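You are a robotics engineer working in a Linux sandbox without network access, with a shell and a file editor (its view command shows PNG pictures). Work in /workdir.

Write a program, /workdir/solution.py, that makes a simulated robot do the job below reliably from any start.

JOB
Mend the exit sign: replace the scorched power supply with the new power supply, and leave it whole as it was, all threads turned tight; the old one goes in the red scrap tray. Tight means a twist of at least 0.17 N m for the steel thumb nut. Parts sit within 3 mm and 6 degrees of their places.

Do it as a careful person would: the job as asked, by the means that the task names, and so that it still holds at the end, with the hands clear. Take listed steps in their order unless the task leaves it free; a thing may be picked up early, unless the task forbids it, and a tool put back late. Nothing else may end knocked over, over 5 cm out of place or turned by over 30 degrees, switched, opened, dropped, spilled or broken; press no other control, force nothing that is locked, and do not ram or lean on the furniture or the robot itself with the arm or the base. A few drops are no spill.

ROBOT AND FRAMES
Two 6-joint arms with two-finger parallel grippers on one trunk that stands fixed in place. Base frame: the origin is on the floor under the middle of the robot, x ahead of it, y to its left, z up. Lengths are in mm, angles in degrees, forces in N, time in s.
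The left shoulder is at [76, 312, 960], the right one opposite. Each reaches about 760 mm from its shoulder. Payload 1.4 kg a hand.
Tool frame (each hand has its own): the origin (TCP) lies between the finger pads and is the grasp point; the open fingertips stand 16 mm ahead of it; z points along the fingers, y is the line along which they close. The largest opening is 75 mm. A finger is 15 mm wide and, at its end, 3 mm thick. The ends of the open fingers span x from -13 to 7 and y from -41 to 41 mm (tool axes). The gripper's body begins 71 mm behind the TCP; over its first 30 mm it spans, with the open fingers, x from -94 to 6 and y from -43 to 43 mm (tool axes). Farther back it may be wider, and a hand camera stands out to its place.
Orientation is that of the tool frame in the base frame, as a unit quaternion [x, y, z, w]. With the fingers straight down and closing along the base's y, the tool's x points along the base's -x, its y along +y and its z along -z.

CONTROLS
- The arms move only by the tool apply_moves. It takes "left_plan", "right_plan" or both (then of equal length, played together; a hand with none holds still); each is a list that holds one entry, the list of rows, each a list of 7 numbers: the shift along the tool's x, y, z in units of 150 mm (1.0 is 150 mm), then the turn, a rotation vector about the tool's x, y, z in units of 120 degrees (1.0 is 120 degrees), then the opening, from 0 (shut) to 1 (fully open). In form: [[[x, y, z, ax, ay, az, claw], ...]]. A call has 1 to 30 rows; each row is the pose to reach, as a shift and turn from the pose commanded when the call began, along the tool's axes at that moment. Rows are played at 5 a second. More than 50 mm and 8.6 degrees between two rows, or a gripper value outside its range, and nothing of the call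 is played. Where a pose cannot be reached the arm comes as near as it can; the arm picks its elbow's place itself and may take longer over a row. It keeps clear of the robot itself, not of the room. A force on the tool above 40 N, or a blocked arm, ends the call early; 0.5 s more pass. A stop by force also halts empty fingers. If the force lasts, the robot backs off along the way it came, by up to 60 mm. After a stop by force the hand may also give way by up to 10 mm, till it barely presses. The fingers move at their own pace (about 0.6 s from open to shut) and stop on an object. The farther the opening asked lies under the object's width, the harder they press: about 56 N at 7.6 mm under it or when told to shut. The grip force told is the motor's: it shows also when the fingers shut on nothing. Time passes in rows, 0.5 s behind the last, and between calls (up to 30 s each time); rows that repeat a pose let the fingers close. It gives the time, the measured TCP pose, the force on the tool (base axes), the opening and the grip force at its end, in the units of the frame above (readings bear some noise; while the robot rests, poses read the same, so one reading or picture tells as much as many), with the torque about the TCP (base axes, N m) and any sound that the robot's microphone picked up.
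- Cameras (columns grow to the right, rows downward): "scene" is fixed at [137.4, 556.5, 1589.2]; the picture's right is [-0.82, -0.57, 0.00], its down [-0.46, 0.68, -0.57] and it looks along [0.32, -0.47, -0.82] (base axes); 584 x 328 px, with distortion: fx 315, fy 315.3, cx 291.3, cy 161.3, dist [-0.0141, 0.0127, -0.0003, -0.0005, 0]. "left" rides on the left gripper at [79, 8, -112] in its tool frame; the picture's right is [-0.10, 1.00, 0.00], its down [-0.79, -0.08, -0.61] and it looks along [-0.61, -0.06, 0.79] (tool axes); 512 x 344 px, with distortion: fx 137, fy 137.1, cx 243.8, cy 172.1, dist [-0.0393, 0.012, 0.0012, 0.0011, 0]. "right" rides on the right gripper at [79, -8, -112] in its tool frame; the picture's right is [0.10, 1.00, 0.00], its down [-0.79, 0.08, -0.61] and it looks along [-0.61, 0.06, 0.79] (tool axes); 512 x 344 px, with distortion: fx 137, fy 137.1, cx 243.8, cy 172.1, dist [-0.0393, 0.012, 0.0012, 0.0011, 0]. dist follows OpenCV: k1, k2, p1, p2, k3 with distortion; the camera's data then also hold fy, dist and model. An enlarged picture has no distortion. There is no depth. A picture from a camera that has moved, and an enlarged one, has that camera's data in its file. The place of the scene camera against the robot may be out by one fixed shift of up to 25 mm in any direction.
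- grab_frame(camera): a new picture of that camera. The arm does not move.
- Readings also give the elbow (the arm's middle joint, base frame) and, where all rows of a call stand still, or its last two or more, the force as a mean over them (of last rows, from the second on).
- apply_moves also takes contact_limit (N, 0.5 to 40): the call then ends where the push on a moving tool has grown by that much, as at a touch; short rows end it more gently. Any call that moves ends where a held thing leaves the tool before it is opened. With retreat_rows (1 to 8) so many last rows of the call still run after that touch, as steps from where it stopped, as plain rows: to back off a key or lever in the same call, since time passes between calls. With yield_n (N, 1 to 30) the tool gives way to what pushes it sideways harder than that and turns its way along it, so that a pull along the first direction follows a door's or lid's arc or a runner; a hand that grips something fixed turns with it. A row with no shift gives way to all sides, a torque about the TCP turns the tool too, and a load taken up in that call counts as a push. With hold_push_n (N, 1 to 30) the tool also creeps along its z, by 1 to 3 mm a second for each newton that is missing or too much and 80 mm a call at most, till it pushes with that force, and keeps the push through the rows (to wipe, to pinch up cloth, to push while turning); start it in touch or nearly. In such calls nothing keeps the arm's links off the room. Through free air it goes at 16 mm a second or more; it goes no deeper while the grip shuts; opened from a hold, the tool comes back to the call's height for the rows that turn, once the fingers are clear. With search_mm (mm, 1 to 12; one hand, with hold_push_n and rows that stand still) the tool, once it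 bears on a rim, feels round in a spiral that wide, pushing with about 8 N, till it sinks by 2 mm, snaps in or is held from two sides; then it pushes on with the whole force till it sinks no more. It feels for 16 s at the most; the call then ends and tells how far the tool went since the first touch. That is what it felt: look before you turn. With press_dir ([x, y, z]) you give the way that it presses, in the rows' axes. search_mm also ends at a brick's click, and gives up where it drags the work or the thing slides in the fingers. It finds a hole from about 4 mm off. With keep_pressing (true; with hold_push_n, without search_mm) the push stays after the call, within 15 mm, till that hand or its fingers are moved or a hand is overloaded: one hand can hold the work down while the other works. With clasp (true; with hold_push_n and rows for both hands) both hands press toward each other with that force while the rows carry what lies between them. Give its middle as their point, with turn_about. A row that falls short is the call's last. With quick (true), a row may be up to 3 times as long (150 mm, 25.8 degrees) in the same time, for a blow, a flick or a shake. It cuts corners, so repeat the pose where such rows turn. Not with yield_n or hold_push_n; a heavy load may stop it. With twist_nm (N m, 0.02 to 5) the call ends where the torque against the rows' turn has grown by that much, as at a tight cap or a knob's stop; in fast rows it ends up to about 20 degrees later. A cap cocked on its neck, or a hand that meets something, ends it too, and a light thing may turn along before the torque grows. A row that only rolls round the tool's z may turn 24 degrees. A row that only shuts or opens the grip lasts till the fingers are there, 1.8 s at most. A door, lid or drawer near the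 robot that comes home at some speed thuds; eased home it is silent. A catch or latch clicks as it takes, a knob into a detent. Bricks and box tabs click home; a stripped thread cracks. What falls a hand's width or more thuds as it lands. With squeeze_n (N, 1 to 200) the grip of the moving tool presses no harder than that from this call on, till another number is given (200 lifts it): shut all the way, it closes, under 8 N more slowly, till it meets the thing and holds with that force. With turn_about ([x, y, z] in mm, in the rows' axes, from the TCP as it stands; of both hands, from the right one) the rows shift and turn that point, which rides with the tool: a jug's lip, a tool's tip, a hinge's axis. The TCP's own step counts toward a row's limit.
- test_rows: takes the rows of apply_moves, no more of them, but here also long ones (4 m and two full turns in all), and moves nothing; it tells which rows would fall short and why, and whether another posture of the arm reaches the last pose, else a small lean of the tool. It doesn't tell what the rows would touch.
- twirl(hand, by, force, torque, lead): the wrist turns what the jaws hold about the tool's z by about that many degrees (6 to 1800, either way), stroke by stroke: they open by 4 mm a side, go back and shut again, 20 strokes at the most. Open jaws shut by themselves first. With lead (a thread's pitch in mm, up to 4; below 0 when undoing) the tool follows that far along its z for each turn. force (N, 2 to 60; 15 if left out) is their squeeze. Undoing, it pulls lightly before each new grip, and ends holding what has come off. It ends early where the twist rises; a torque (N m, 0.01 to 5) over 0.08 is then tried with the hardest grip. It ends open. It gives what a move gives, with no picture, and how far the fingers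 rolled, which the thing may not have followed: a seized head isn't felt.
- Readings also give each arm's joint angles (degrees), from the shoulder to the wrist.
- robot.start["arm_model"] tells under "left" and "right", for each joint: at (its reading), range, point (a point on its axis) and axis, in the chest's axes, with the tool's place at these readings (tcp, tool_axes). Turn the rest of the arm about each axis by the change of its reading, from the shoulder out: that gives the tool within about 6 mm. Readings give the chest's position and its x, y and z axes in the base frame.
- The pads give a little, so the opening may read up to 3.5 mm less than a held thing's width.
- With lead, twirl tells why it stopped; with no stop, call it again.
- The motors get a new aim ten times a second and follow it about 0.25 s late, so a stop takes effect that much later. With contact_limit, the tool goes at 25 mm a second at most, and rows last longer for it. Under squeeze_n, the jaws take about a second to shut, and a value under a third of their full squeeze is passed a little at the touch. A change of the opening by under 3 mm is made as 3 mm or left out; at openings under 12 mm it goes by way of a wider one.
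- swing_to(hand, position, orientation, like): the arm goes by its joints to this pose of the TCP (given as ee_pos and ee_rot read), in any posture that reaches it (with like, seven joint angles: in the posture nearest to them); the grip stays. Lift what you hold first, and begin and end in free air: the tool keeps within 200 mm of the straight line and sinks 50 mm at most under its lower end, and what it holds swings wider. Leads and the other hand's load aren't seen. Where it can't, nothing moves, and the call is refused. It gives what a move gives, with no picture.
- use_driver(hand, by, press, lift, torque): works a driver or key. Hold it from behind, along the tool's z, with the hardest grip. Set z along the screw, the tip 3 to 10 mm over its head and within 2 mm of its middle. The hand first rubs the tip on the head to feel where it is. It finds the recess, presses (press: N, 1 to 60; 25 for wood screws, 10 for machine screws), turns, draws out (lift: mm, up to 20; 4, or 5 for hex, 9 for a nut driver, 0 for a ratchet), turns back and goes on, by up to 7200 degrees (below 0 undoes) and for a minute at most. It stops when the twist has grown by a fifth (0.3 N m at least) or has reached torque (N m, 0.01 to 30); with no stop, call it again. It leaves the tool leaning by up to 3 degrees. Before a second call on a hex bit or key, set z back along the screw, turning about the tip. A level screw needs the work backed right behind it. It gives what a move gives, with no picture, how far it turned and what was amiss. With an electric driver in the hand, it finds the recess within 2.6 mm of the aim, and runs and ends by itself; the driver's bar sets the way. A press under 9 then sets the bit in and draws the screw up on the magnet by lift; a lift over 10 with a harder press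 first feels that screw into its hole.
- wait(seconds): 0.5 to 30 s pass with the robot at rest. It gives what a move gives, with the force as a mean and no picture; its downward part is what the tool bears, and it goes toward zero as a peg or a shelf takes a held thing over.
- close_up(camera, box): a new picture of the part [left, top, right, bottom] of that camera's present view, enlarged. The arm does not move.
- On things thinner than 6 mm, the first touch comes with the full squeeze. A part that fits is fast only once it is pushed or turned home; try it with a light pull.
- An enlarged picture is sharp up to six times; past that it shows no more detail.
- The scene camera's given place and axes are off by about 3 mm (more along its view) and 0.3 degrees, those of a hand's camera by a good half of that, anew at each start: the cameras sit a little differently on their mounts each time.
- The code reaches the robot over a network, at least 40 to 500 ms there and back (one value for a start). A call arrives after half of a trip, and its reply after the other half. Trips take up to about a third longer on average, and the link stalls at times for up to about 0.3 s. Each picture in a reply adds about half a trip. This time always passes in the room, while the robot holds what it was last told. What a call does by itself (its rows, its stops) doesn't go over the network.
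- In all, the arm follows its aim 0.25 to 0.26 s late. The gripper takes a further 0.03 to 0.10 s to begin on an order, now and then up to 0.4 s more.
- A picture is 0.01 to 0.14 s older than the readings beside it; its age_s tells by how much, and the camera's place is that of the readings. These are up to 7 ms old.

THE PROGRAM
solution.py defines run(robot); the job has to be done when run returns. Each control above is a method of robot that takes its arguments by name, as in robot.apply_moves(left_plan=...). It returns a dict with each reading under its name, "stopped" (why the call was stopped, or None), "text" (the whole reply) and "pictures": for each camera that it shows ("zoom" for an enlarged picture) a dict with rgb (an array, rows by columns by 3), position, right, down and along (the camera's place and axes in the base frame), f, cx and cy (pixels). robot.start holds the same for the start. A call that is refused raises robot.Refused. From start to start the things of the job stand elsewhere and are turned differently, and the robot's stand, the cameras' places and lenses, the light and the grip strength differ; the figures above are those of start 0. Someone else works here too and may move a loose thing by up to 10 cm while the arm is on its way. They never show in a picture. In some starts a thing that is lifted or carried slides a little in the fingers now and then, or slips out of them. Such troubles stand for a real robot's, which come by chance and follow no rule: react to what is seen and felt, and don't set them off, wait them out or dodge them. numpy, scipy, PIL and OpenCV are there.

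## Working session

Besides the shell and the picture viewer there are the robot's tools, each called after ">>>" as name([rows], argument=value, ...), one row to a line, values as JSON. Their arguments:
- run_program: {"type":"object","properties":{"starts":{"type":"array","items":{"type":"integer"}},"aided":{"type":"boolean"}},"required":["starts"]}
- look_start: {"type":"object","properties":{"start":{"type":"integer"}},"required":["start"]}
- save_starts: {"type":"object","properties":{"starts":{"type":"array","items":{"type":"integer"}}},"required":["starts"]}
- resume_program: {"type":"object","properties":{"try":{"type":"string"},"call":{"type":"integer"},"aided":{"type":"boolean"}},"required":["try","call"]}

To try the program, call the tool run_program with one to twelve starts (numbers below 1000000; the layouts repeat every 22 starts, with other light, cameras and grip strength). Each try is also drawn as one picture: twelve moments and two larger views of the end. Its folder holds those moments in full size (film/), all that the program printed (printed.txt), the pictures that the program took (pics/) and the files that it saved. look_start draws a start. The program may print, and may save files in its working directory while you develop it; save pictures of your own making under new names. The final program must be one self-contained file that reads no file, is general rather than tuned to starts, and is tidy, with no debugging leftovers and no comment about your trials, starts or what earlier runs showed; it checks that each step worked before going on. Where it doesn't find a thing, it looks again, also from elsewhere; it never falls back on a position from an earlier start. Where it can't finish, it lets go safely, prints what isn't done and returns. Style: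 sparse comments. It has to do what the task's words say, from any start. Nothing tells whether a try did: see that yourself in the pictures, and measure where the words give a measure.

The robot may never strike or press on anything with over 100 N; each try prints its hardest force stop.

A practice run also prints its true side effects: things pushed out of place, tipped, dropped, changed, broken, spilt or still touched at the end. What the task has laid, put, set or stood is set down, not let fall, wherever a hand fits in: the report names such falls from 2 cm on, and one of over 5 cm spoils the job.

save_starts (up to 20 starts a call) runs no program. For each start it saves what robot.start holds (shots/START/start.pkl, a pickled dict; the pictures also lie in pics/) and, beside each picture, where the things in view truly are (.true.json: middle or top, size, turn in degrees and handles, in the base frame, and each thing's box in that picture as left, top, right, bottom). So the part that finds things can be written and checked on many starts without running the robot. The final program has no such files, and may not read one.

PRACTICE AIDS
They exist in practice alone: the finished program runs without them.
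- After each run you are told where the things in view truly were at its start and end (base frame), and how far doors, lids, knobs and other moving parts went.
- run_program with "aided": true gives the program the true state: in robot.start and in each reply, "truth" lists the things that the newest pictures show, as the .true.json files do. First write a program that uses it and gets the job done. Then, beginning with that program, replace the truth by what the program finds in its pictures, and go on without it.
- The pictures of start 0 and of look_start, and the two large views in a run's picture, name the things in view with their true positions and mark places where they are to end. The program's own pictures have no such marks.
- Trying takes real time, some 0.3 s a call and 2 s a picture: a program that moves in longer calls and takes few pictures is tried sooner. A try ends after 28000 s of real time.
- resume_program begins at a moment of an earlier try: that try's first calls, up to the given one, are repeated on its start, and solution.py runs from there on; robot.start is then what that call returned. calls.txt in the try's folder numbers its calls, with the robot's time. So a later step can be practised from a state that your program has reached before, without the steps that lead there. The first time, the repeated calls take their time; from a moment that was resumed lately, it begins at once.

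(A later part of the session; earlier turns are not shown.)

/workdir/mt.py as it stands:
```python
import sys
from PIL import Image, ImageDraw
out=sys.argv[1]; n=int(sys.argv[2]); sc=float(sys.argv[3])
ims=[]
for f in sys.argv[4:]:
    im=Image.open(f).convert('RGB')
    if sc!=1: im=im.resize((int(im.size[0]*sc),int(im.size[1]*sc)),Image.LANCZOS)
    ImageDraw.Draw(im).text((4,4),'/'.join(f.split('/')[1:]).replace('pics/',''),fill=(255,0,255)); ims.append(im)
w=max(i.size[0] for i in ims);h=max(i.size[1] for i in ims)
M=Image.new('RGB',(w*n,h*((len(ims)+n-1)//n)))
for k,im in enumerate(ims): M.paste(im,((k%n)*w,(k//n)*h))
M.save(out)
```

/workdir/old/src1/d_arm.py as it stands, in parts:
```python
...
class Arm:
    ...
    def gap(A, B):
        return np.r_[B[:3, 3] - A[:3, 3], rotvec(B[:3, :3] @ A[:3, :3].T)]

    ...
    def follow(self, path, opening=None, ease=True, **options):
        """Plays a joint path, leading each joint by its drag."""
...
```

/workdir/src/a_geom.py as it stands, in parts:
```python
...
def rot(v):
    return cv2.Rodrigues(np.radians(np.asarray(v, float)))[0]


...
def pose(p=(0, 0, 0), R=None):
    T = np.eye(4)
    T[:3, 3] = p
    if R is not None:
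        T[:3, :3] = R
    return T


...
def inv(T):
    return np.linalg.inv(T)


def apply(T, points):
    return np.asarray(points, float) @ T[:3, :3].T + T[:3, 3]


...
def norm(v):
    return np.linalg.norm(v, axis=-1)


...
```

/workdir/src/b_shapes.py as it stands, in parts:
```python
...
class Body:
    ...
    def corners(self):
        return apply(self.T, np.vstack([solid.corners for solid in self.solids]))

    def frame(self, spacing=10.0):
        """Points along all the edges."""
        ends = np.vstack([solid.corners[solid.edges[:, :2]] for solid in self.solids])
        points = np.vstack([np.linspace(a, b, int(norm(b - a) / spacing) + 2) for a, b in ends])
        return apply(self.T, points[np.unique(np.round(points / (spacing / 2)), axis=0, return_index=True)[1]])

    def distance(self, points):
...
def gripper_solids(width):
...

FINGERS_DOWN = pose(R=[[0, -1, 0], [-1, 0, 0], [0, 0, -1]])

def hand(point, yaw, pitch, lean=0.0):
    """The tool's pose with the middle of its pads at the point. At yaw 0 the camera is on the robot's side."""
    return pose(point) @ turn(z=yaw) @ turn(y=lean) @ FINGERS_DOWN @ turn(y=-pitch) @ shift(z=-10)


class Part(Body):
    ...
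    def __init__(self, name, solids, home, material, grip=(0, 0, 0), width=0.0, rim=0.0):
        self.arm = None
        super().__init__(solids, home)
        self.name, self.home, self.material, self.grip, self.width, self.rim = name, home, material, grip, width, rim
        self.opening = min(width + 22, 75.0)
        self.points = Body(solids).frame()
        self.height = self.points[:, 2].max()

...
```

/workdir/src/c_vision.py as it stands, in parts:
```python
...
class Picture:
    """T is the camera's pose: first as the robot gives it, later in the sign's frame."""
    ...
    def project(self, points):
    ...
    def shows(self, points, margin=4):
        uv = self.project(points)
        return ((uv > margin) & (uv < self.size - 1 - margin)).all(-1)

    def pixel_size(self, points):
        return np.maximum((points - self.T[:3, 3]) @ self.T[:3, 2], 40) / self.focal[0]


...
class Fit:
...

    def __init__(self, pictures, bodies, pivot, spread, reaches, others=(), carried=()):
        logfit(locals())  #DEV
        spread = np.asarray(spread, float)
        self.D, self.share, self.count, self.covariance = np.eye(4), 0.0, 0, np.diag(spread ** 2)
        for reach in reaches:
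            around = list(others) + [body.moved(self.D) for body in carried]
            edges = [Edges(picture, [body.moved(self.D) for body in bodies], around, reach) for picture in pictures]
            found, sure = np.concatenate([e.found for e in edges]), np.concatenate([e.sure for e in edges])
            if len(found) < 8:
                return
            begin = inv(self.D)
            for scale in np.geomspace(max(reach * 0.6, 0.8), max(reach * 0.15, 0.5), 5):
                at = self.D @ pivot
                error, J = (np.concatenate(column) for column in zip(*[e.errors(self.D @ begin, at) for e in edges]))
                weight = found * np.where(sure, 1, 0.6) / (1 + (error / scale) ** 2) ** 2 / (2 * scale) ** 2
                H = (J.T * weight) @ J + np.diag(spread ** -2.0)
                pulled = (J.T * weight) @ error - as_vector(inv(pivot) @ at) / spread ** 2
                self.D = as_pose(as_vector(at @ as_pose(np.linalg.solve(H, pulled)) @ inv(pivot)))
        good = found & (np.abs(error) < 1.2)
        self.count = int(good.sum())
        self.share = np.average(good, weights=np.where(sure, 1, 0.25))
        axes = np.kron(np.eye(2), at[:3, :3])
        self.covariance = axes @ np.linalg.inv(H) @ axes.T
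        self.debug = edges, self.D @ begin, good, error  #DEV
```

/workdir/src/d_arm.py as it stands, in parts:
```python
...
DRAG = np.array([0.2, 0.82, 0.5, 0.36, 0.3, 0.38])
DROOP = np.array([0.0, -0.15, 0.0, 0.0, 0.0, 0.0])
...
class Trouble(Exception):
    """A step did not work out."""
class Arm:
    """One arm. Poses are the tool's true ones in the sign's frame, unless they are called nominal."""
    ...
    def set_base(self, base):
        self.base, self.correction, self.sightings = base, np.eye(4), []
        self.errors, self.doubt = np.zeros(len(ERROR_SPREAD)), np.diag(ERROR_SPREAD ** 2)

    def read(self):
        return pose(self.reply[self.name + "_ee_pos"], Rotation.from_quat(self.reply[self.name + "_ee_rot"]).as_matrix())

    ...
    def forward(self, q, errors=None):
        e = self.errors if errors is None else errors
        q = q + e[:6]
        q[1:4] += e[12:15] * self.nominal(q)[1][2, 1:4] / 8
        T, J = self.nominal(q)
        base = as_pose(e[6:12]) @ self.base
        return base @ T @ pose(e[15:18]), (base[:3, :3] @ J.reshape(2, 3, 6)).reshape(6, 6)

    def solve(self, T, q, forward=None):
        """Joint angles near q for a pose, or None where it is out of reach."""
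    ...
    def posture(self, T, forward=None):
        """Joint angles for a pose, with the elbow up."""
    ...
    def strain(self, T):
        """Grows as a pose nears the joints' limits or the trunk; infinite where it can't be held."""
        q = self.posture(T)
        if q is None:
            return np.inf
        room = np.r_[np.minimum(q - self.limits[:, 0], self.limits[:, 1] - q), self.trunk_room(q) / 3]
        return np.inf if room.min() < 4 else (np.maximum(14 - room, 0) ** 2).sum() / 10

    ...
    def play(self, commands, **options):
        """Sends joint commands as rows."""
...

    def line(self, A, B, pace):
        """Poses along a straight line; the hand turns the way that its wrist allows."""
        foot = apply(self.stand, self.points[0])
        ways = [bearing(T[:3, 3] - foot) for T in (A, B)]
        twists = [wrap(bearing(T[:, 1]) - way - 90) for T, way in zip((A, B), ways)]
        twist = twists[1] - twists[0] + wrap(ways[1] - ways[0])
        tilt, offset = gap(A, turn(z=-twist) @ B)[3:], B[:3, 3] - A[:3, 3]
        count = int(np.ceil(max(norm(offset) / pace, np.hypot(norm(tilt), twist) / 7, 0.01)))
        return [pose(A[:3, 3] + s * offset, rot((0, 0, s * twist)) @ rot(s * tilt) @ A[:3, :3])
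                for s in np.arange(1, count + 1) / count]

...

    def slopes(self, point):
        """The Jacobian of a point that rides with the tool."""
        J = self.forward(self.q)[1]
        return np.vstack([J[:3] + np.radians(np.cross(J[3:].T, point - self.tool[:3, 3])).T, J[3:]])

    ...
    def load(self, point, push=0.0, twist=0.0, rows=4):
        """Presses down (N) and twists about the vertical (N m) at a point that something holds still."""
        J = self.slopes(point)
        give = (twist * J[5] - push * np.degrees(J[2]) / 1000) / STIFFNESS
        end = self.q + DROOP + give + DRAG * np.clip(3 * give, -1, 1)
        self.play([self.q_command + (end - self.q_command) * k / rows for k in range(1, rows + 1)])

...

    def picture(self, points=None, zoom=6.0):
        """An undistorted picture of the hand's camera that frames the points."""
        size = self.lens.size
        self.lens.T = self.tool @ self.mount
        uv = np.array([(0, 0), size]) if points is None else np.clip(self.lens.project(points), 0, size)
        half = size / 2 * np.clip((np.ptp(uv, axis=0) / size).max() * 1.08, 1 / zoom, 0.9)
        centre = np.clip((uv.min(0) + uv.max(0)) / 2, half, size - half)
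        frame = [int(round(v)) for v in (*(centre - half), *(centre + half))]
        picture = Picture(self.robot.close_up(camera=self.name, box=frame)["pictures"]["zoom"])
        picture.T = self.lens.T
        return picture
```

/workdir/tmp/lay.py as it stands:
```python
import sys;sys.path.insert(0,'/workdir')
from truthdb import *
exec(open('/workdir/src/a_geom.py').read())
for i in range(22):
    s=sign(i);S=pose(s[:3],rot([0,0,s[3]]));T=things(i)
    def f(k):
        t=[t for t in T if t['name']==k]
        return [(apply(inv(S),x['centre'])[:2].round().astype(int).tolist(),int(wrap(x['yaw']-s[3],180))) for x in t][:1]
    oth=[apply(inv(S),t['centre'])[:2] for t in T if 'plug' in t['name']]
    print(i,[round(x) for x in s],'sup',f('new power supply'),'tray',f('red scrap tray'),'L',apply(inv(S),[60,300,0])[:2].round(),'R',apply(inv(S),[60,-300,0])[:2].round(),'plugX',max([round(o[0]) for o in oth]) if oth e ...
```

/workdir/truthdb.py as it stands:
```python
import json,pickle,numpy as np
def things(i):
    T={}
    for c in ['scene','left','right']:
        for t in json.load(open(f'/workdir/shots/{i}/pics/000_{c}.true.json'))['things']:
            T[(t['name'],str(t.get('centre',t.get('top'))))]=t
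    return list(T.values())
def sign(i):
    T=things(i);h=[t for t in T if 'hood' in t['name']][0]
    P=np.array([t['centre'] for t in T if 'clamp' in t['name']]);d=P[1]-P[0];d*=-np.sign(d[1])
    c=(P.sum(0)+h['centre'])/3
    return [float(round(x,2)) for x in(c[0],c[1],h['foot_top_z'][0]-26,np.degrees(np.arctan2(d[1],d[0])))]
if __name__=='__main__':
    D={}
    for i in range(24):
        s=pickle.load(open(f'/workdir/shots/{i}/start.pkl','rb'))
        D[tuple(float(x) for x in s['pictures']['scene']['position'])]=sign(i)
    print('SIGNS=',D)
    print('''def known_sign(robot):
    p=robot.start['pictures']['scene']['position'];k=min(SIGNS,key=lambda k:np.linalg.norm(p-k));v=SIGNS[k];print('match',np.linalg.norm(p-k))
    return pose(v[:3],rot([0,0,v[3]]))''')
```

```bash
cd /workdir && python3 mt.py tmp/m1.png 3 1 runs/013_start3/pics/{003,010,017,123,125,130,152,163,270}_zoom.png; python3 tmp/lay.py; cat runs/013_start3/dbg.txt | cut -c1-220 | head -40
```

```text
0 [508, 101, 740, -88] sup [([-303, -22], -37)] tray [([279, 3], -8)] L [-218. -439.] R [ 381. -464.] plugX -399
1 [512, 46, 747, -83] sup [([-329, -102], -64)] tray [([310, -92], 21)] L [-305. -419.] R [ 291. -489.] plugX -400
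2 [515, 88, 731, -91] sup [([-314, 12], 60)] tray [([254, -55], -28)] L [-201. -460.] R [ 399. -446.] plugX -399
3 [484, 106, 746, -83] sup [([-301, 15], -19)] tray [([302, 83], 6)] L [-241. -400.] R [ 355. -468.] plugX -399
4 [509, -24, 738, -93] sup [([-302, -116], -64)] tray [([321, -43], 30)] L [-303. -464.] R [ 297. -436.] plugX -400
5 [508, -51, 741, -92] sup [([-275, 53], 5)] tray [([297, -93], -28)] L [-337. -459.] R [ 263. -440.] plugX -399
6 [528, 33, 739, -95] sup [([-335, -114], 81)] tray [([325, -7], 31)] L [-224. -490.] R [ 373. -436.] plugX -400
7 [506, 103, 737, -85] sup [([-93, -150], -56)] tray [([280, 59], 3)] L [-238. -426.] R [ 360. -482.] plugX -400
8 [490, 25, 739, -88] sup [([-231, -9], 86)] tray [([309, -45], -22)] L [-290. -420.] R [ 309. -442.] plugX -400
9 [479, -38, 738, -90] sup [([-307, 76], 31)] tray [([315, -52], 13)] L [-335. -422.] R [ 265. -417.] plugX -400
10 [483, 133, 746, -83] sup [([-277, -68], 6)] tray [([277, -43], -27)] L [-215. -400.] R [ 380. -471.] plugX -400
11 [480, 7, 733, -85] sup [([-217, -110], 49)] tray [([314, -45], -21)] L [-326. -394.] R [ 272. -443.] plugX -400
12 [469, 80, 733, -86] sup [([-47, -88], 10)] tray [([311, -30], -24)] L [-250. -391.] R [ 348. -436.] plugX -400
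13 [490, -260, 747, -131] sup [([-45, -154], -60)] tray [([287, -106], 18)] L [-144. -691.] R [ 311. -300.] plugX None
14 [513, 90, 744, -86] sup [([-208, -86], -53)] tray [([285, -40], -20)] L [-239. -438.] R [ 359. -478.] plugX -400
15 [513, 83, 737, -85] sup [([-15, -157], 61)] tray [([251, -74], -21)] L [-253. -434.] R [ 345. -483.] plugX -432
16 [499, 68, 737, -84] sup [([-321, 36], 89)] tray [([318, -64], -21)] L [-277. -412.] R [ 319. -476.] plugX -399
17 [474, -270, 743, -133] sup [([-165, -127], -57)] tray [([295, -51], -25)] L [-129. -692.] R [ 306. -280.] plugX None
18 [527, 93, 730, -88] sup [([-235, 90], -14)] tray [([275, -46], 9)] L [-226. -459.] R [ 374. -482.] plugX -399
19 [525, 88, 746, -84] sup [([-2, -82], 7)] tray [([315, -62], -24)] L [-262. -439.] R [ 335. -505.] plugX -399
20 [531, 41, 747, -97] sup [([-121, -118], 67)] tray [([258, -95], -28)] L [-202. -498.] R [ 394. -428.] plugX -400
21 [502, 23, 740, -96] sup [([-196, -142], -62)] tray [([303, -80], 23)] L [-229. -468.] R [ 368. -405.] plugX -400
[2] mount [-0.05 -2.07  0.81 -0.18  0.02  0.11] 0.85
[3] 0.88 229 [0.79 1.57 1.71 0.63 0.2  0.18] [-1.89 -2.    0.06  0.13  0.32  0.07]
[5] 0.82 317 [0.22 0.51 0.35 0.24 0.1  0.07] [ 1.74  0.26  0.16 -0.31  0.06 -0.31]
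[7] 0.89 189 [0.22 0.38 0.54 0.24 0.13 0.06] [-1.73  0.68 -0.09  0.13 -0.02  0.12]
[9] 0.96 206 [0.24 0.4  0.31 0.21 0.14 0.05] [ 1.02  0.55 -0.3   0.08 -0.01 -0.02]
[15] servo [-0.3  0.6  1.4] [-0.3  0.8  2.2] [-0.1  0.3  0.1] 0.95 141 [0.31 0.31 0.26 0.21 0.24 0.11] [ 0.53  0.04 -0.81 -0.05  0.02  0.  ]
[83] free 15
[85] [([-135.0, -1.0, 115.0], 23, 0), ([133.9, 0.5, 75.0], 0, 0)] [([-127.8, 0.2, 47.0], 0, 0), ([127.8, 0.2, 47.0], -180, 0)]
[87] put5 4.2 t 254.0 p [-179.24 -152.43   23.57] q [  1.4  13.4 145.    9.8  67.8 -59.5] lag [-0.08  0.34 -0.23 -0.88  0.26  0.35] F [-1.0, -0.3, 0.6] T [-0.02, 0.02, -0.07] w 22.6 26.2 
[88] put2 0.5 t 255.2 p [-179.11 -153.85   19.85] q [  1.6  14.1 145.3   8.9  68.1 -59.3] lag [ 0.07  0.3   0.51 -0.84  0.06  0.19] F [0.5, 1.0, 4.4] T [-0.01, 0.03, 0.02] w 22.6 25.6 
[89] put0 0.5 t 256.4 p [-180.02 -153.49   19.89] q [  1.3  14.1 145.4   8.7  67.9 -59.4] lag [-0.01  0.83  0.52 -1.27 -0.33 -0.44] F [-0.5, -1.2, 4.6] T [0.03, 0.0, 0.02] w 22.6 26.1 
[90] put-2 0.2 t 257.7 p [-178.99 -153.69   19.53] q [  1.5  14.2 145.5   8.6  67.9 -59.4] lag [ 0.17  1.23  0.6  -1.73 -0.3  -0.43] F [-1.6, 1.7, 9.0] T [0.02, 0.04, 0.02] w 22.6 25.7 
[91] put-4 0.2 t 258.9 p [-179.36 -153.56   19.52] q [  1.4  14.2 145.5   8.6  67.8 -59.4] lag [ 0.1   1.72  0.7  -2.31 -0.26 -0.42] F [-3.2, -0.5, 10.3] T [0.07, 0.03, 0.04] w 22.6 25.8 
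[94] 0.69 63 [0.88 0.98 1.13 0.24 0.24 0.22] [-0.93  0.47 -0.05  0.02  0.17  0.07] [([-176.3, -151.3, 8.0], -92, 0), ([133.9, 0.5, 75.0], 0, 0)]
[94] CKPT clampleft
[100] servo [ 0.4 -0.6 -0.5] [0.3 0.4 0.4] 0.92 166 [0.22 0.22 0.21 0.19 0.19 0.08] [-0.49  0.17 -0.74 -0.11  0.07  0.12]
[101] clamp t 272.9 p [-138.2    -0.02   64.34] q [  3.8  36.3  95.6  42.8  65.  -78.5] lag [ 0.07 -0.57  0.14 -0.02 -0.15  0.18] F [1.8, 0.4, 0.4] T [-0.01, 0.0, -0.03] w 41.4 28.8 
[102] lift5 t 274.4 p [-139.26   -0.34   70.18] q [  3.6  36.1  94.7  44.5  65.  -78.6] lag [ 0.07 -0.97 -0.36  0.09  0.39  0.12] F [-0.1, -0.1, -2.1] T [0.02, -0.01, 0.02] w 41.4 28.8 
[103] lift10 t 275.8 p [-138.17   -0.51   74.12] q [  3.8  35.9  94.   45.6  65.  -78.5] lag [ 0.22 -1.28 -0.1  -0.08  0.39  0.32] F [0.3, -0.3, -0.9] T [-0.03, -0.02, -0.02] w 41.4 29.0 
[104] lift20 t 277.4 p [-137.9    -0.97   85.19] q [  3.8  34.7  93.2  47.4  65.  -78.5] lag [ 0.18 -1.   -0.31 -0.02  0.39  0.1 ] F [1.5, 0.3, -2.2] T [-0.04, -0.03, -0.02] w 41.4 28.8 
[105] lift30 t 278.9 p [-138.75    0.71   96.03] q [  3.7  33.9  91.8  49.5  65.  -78.6] lag [ 0.16 -1.1   0.07 -0.16  0.38 -0.04] F [1.2, 0.5, -0.3] T [-0.04, 0.0, 0.04] w 41.4 28.6 
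[106] lift40 t 280.3 p [-138.28   -0.57  104.93] q [  3.8  33.   91.1  51.1  65.  -78.5] lag [ 0.23 -0.99 -0.39  0.17  0.38  0.23] F [-0.3, -0.3, -1.3] T [-0.01, -0.03, 0.0] w 41.4 28.5 
[107] lift50 t 281.9 p [-138.29   -0.6   114.77] q [  3.8  32.3  89.9  53.1  65.  -78.5] lag [ 0.23 -1.01 -0.4   0.17  0.38 -0.08] F [1.0, 0.1, -1.3] T [-0.04, -0.03, -0.03] w 41.4 28.9 
[108] lift60 t 283.6 p [-138.15   -0.48  124.78] q [  3.8  31.9  88.1  55.5  65.  -78.7] lag [ 0.2  -1.27  0.03 -0.29  0.34 -0.14] F [-0.7, -0.4, -1.1] T [-0.03, -0.07, 0.04] w 41.4 27.8 
[109] lift75 t 285.4 p [-138.2    -0.43  139.86] q [  3.8  30.7  86.5  57.9  65.1 -78.4] lag [ 0.18 -0.91 -0.53  0.37  0.29  0.21] F [1.0, -0.4, -1.1] T [-0.02, -0.02, 0.0] w 41.4 28.7 
[110] 0.95 145 [0.52 0.36 0.41 0.16 0.24 0.11] [-0.29  0.31 -0.41 -0.03  0.02  0.12] [([-127.8, 0.2, 122.0], 0, 0), ([127.8, 0.2, 47.0], -180, 0)]
[112] put5 4.0 t 289.8 p [-155.34 -102.63   42.07] q [  4.1  21.3 126.4  27.6  65.1 -77.9] lag [-0.09  0.52  0.03 -0.77 -0.3  -0.41] F [-1.5, -0.9, 0.1] T [0.04, 0.03, 0.01] w 41.4 28.5 
[113] put2 0.3 t 291.0 p [-154.49 -102.64   38.31] q [  4.2  21.8 126.8  26.5  65.  -78.2] lag [ 0.19  0.49  0.14 -0.37 -0.22 -0.14] F [-1.5, 0.3, 0.6] T [0.03, 0.02, 0.01] w 41.4 28.7 
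[114] put0 0.1 t 292.2 p [-154.05  -99.22   38.14] q [  4.2  22.1 126.4  26.1  65.1 -78.1] lag [ 0.13  0.52 -0.25 -0.44  0.14  0.45] F [-0.8, -0.2, 0.2] T [0.0, 0.02, -0.04] w 41.4 28.9 
[115] put-2 -0.1 t 293.4 p [-153.74  -99.4    37.92] q [  4.3  22.1 126.5  26.   65.1 -77.9] lag [ 0.04  0.84  0.71 -0.77  0.09  0.24] F [0.1, 0.3, 4.0] T [0.05, 0.04, -0.04] w 41.4 28.7 
[116] put-4 -0.1 t 294.7 p [-154.56  -99.12   37.9 ] q [  4.1  22.1 126.5  26.   65.1 -78. ] lag [-0.11  1.18  0.83 -1.24 -0.03 -0.34] F [0.1, 0.3, 6.9] T [0.13, 0.2, -0.04] w 41.4 28.7 
[120] 0.91 136 [0.63 0.59 0.86 0.22 0.22 0.11] [ 0.04 -1.25  0.5  -0.05  0.08 -0.45] [([-143.2, -99.7, 21.0], 0, 0), ([127.8, 0.2, 47.0], -180, 0)]
[124] mount [ 0.93  0.61  1.29 -0.   -0.01  0.01] 0.83
[125] 0.82 249 [0.61 1.06 1.02 0.28 0.18 0.14] [ 7.85 -0.43 -4.33 -2.45 -0.13  1.05]
[127] 0.88 343 [0.21 0.46 0.35 0.21 0.1  0.05] [ 0.75 -0.25  0.44 -0.3  -0.24  0.05]
[129] 0.85 187 [0.23 0.37 0.52 0.23 0.13 0.06] [ 2.74  1.1  -0.17 -0.   -0.21 -0.26]
[131] 0.92 210 [0.23 0.41 0.32 0.22 0.14 0.05] [-0.76 -0.14  1.22  0.1   0.08 -0.1 ]
[139] servo [-0.4 -0.5 -0.6] [-0.3 -0.3  1.5] [0.4 0.8 0.1] [ 0.4  0.7 -2.5] 0.9 142 [0.26 0.32 0.25 0.21 0.19 0.11] [ 0.36  0.2  -0.07  0.11  0.13 -0.09]
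[207] free 15
[209] [([-176.3, -151.3, 8.0], -92, 0), ([135.8, -0.7, 112.0], 28, 1)] [([-143.2, -99.7, 21.0], 0, 0), ([128.0, 1.2, 47.0], 177, 0)]
```

View /workdir/tmp/m1.png

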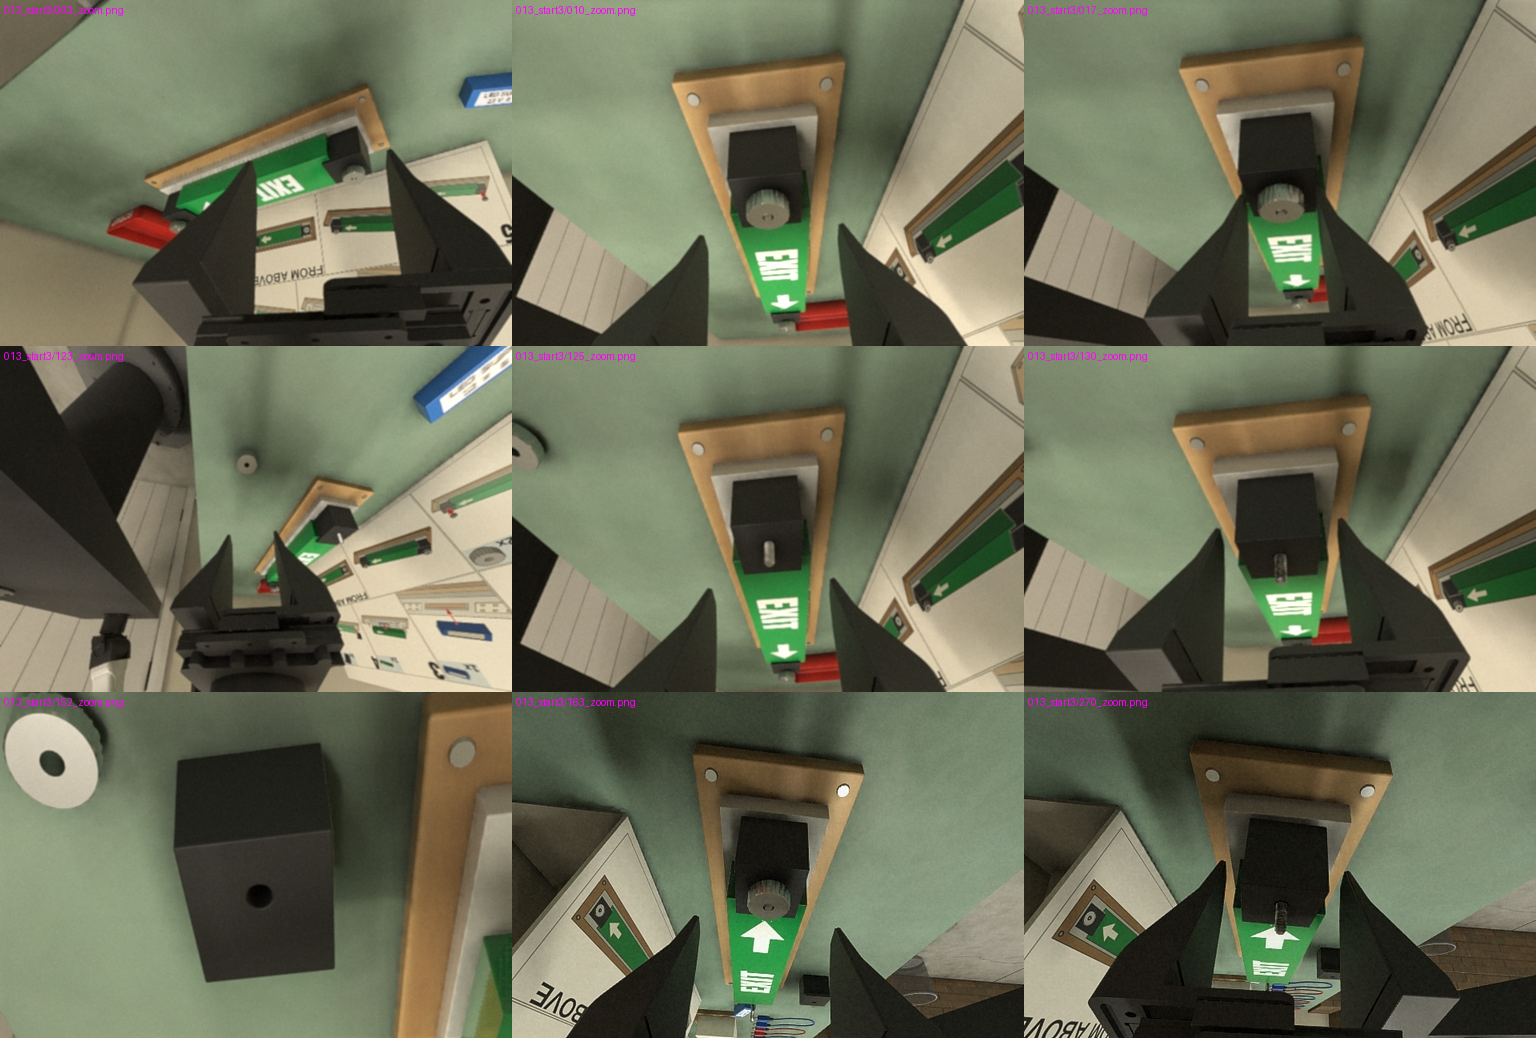

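```bash
cd /workdir && python3 - <<'EOF'
import re
def sub(f,a,b):
    s=open(f).read();assert s.count(a)==1,(f,a,s.count(a));open(f,'w').write(s.replace(a,b))
f='src/b_shapes.py'
sub(f,'''    def frame(self, spacing=10.0):
        """Points along all the edges."""
        ends = np.vstack([solid.corners[solid.edges[:, :2]] for solid in self.solids])
        points = np.vstack([np.linspace(a, b, int(norm(b - a) / spacing) + 2) for a, b in ends])
        return apply(self.T, points[np.unique(np.round(points / (spacing / 2)), axis=0, return_index=True)[1]])
''','''    def cloud(self, spacing=9.0):
        """The corners, and points along the lines between them."""
        chords = [pair for solid in self.solids for pair in itertools.combinations(solid.corners, 2)]
        points = np.vstack([np.linspace(a, b, int(norm(b - a) / spacing) + 2) for a, b in chords])
        thinned = points[np.unique(np.round(points / spacing), axis=0, return_index=True)[1]]
        return np.vstack([self.corners(), apply(self.T, thinned)])
''')
sub(f,'''FINGERS_DOWN = pose''','''@functools.lru_cache(maxsize=16)
def gripper_points(width):
    return Body(gripper_solids(width)).cloud()


FINGERS_DOWN = pose''')
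sub(f,"Body(solids).frame()","Body(solids).cloud()")
sub(f,"        self.arm = None\n","        self.arm, self.found = None, True\n")
f='src/c_vision.py'
sub(f,"def __init__(self, pictures, bodies, pivot, spread, reaches, others=(), carried=()):","def __init__(self, pictures, bodies, pivot, spread, within, others=(), carried=()):")
sub(f,"        for reach in reaches:\n","""        widest = np.clip(within / min(picture.pixel_size(pivot[:3, 3]) for picture in pictures), 5, 40)
        for reach in np.geomspace(widest, 2, int(np.log(widest / 2) * 2) + 2).round().astype(int):
""")
f='src/d_arm.py'
s=open(f).read()
a=s.index("    def line(self");b=s.index("    def slopes(self")
s=s[:a]+'''    def follow(self, path, **options):
        """Goes through joint angles, one row each, leading each joint by its drag and easing off at the end."""
        path = [self.q, *path]
        path[-1:] = [path[-1] + s * (path[-2] - path[-1]) for s in (0.4, 0.1, 0)]
        lead, commands = np.clip(self.q_command - self.q - DROOP, -DRAG, DRAG), []
        for before, q in zip(path, path[1:]):
            lead = np.clip(lead + 6 * (q - before), -DRAG, DRAG)
            commands.append(q + lead + DROOP)
        self.play(commands, **options)

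    def trace(self, q, poses, pace=20.0):
        """Joint angles, row by row, on straight lines from q through the poses."""
        path = [q]
        for A, B in zip([self.forward(q)[0], *poses], poses):
            step = gap(A, B)
            count = int(np.ceil(max(norm(step[:3]) / pace, norm(step[3:]) / 7.5, 0.01)))
            for s in np.arange(1, count + 1) / count:
                path.append(self.solve(pose(A[:3, 3] + s * step[:3], rot(s * step[3:]) @ A[:3, :3]), path[-1]))
                if path[-1] is None:
                    raise Trouble(f"a pose is out of the {self.name} arm's reach")
        return path[1:]

    def move(self, *poses, pace=8.0, **options):
        self.follow(self.trace(self.q, [T @ inv(self.correction) for T in poses], pace), **options)

'''+s[b:]
a=s.index("    def picture(self")
s=s[:a]+'''    def picture(self, points=None, zoom=6.0):
        """An undistorted picture from the hand's camera that frames those of the points that are in view."""
        size = self.lens.size
        self.lens.T = self.tool @ self.mount
        uv = np.array([(0, 0), size])
        if points is not None and self.lens.shows(points, 0).any():
            uv = self.lens.project(points[self.lens.shows(points, 0)])
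        half = size / 2 * np.clip((np.ptp(uv, axis=0) / size).max() + 0.06, 1 / zoom, 0.95)
        centre = np.clip((uv.min(0) + uv.max(0)) / 2, half, size - half)
        frame = [int(round(v)) for v in (*(centre - half), *(centre + half))]
        picture = Picture(self.robot.close_up(camera=self.name, box=frame)["pictures"]["zoom"])
        picture.T = self.lens.T
        return picture
'''
open(f,'w').write(s)
EOF
cat > tmp/off.py <<'EOF'
import sys,time;sys.path.insert(0,'/workdir')
from truthdb import *;from dv import *
def dbg(*a):print(*a)
def snap(*a,**k):pass
for f in sorted(glob.glob('/workdir/src/*.py')):exec(open(f).read())
class FakeRobot:
    Refused=KeyError
    def __init__(s,i):s.start=pickle.load(open(f'/workdir/shots/{i}/start.pkl','rb'))
def signT(i):
    s=sign(i);return pose(s[:3],rot([0,0,s[3]]))
EOF
cat > tmp/t4.py <<'EOF'
exec(open('/workdir/tmp/off.py').read())
A=Arm(FakeRobot(0),'left');print(A.limits.T,A.points)
for p in((310,290,1040),(330,290,1020),(350,290,1000),(350,168,1020)):
  for pitch in(20,35,45):
    print(p,pitch,[ (lambda q:None if q is None else q.round().astype(int).tolist())(A.posture(hand(p,yaw-90,pitch))) for yaw in(0,-40,-70)])
t=time.time()
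for i in range(22):
    R=FakeRobot(i);S=signT(i);arms=[Arm(R,n) for n in('left','right')]
    for A in arms:A.set_base(inv(S))
    o=[]
    for nm,p,zs in(('cl',(-134,0),(56,125)),('cr',(134,0),(56,125)),('hood',(0,0),(50,110)),('sup',(0,0),(37,60))):
        s=nm+':'
        for A in arms:
            for yaw in(-90,90):
                ok=[pi for pi in(0,5,10,15,20,25,30,35,40) if all(A.strain(hand((*p,z),yaw,pi))<np.inf for z in zs)]
                if ok:s+=f' {A.name[0]}{"+" if yaw>0 else "-"}{ok[0]}..{ok[-1]}'
        o.append(s)
    print(i,*o,sep=' | ')
print(time.time()-t)
EOF
python3 tmp/t4.py
```

```text
[[-148.    -88.     27.76  -88.      2.   -118.  ]
 [ 173.    118.    175.     88.    178.    118.  ]] [[  60.04  299.91  919.2 ]
 [  75.74  312.32  960.1 ]
 [  91.14  324.62 1223.4 ]
 [ 288.5   481.56 1230.  ]
 [ 319.7   506.36 1156.1 ]
 [ 288.7   482.16 1120.7 ]]
(310, 290, 1040) 20 [[2, -12, 99, 73, 91, 2], [-1, -10, 97, 77, 77, -39], None]
(310, 290, 1040) 35 [[3, -27, 113, 58, 92, 3], [-9, -20, 108, 67, 64, -43], [-13, -8, 98, 85, 55, -81]]
(310, 290, 1040) 45 [[4, -36, 123, 49, 93, 3], [-16, -26, 115, 61, 54, -46], None]
(330, 290, 1020) 20 [[2, -9, 101, 68, 91, 2], [0, -7, 99, 72, 77, -39], [-2, -3, 95, 81, 71, -71]]
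(330, 290, 1020) 35 [[3, -23, 116, 52, 92, 2], [-8, -17, 111, 61, 65, -43], [-12, -5, 100, 80, 55, -80]]
(330, 290, 1020) 45 [[3, -33, 126, 42, 92, 2], [-14, -23, 118, 54, 55, -44], [-18, -5, 103, 80, 45, -87]]
(350, 290, 1000) 20 [[2, -5, 103, 62, 91, 2], [0, -3, 101, 67, 77, -39], [-2, 1, 96, 77, 71, -70]]
(350, 290, 1000) 35 [[3, -20, 118, 46, 91, 2], [-8, -13, 113, 55, 65, -42], [-11, -2, 101, 74, 56, -79]]
(350, 290, 1000) 45 [[3, -29, 129, 35, 92, 2], [-13, -19, 121, 47, 56, -43], [-17, -1, 104, 74, 45, -85]]
(350, 168, 1020) 20 [[26, 2, 91, 69, 99, 25], [24, 2, 91, 68, 84, -16], [22, 5, 88, 74, 75, -46]]
(350, 168, 1020) 35 [[30, -10, 107, 53, 107, 26], [21, -12, 108, 50, 79, -16], [15, -4, 100, 62, 62, -50]]
(350, 168, 1020) 45 [[34, -18, 117, 41, 113, 25], [18, -20, 119, 38, 75, -16], [10, -9, 108, 55, 52, -51]]
0 | cl: l-0..40 l+0..30 | cr: l-35..40 r+25..40 | hood: l-5..40 l+0..5 | sup: l-0..40 l+0..5 r+40..40
1 | cl: l-0..40 l+0..15 | cr: r+20..40 | hood: l-15..40 r+40..40 | sup: l-10..40 r+35..40
2 | cl: l-0..40 l+0..30 | cr: l-35..40 r+15..40 | hood: l-5..40 l+0..10 r+40..40 | sup: l-0..40 l+0..10 r+40..40
3 | cl: l-0..40 l+0..25 | cr: l-25..40 r-0..0 r+20..40 | hood: l-0..40 | sup: l-0..40 r+40..40
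4 | cl: l-5..40 l+0..10 | cr: r-0..20 r+0..40 | hood: l-30..40 r+20..40 | sup: l-25..40 r+15..40
5 | cl: l-10..40 l+0..5 r+40..40 | cr: r-0..20 r+0..40 | hood: l-35..40 r+15..40 | sup: l-30..40 r+10..40
6 | cl: l-5..40 l+0..10 | cr: r+10..40 | hood: l-30..40 r+35..40 | sup: l-20..40 l+0..0 r+30..40
7 | cl: l-0..40 l+0..30 | cr: l-35..40 r+25..40 | hood: l-0..40 | sup: l-0..40
8 | cl: l-0..40 l+0..20 | cr: l-40..40 r-0..15 r+0..40 | hood: l-15..40 r+25..40 | sup: l-10..40 r+20..40
9 | cl: l-0..40 l+0..5 r+35..40 | cr: r-0..25 r+0..40 | hood: l-25..40 r+5..40 | sup: l-20..40 r+0..40
10 | cl: l-0..40 l+0..30 | cr: l-20..40 r+25..40 | hood: l-0..40 l+0..0 | sup: l-0..40 l+0..0
11 | cl: l-0..40 l+0..5 | cr: l-40..40 r-0..20 r+0..40 | hood: l-15..40 r+15..40 | sup: l-10..40 r+10..40
12 | cl: l-0..40 l+0..25 | cr: l-25..40 r-0..5 r+0..40 | hood: l-0..40 r+30..40 | sup: l-0..40 r+25..40
13 | cl: r+20..40 | cr: r-0..0 r+0..40 | hood: r+0..40 | sup: r+0..40
14 | cl: l-0..40 l+0..25 | cr: l-40..40 r+25..40 | hood: l-10..40 | sup: l-5..40
15 | cl: l-0..40 l+0..25 | cr: l-40..40 r+25..40 | hood: l-10..40 | sup: l-5..40 r+40..40
16 | cl: l-0..40 l+0..20 | cr: l-35..40 r-0..0 r+15..40 | hood: l-5..40 r+40..40 | sup: l-5..40 r+35..40
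17 | cl: r+15..40 | cr: r+0..40 | hood: r+0..40 | sup: r+0..40
18 | cl: l-0..40 l+0..25 | cr: l-40..40 r+30..40 | hood: l-10..40 l+0..5 | sup: l-5..40 l+0..5
19 | cl: l-0..40 l+0..20 | cr: l-40..40 r+40..40 | hood: l-15..40 | sup: l-10..40
20 | cl: l-15..40 l+0..0 | cr: r+10..40 | hood: l-30..40 r+35..40 | sup: l-25..40 r+35..40
21 | cl: l-0..40 l+0..20 | cr: r+0..40 | hood: l-20..40 l+0..0 r+25..40 | sup: l-15..40 l+0..5 r+20..40
13.400927543640137
```

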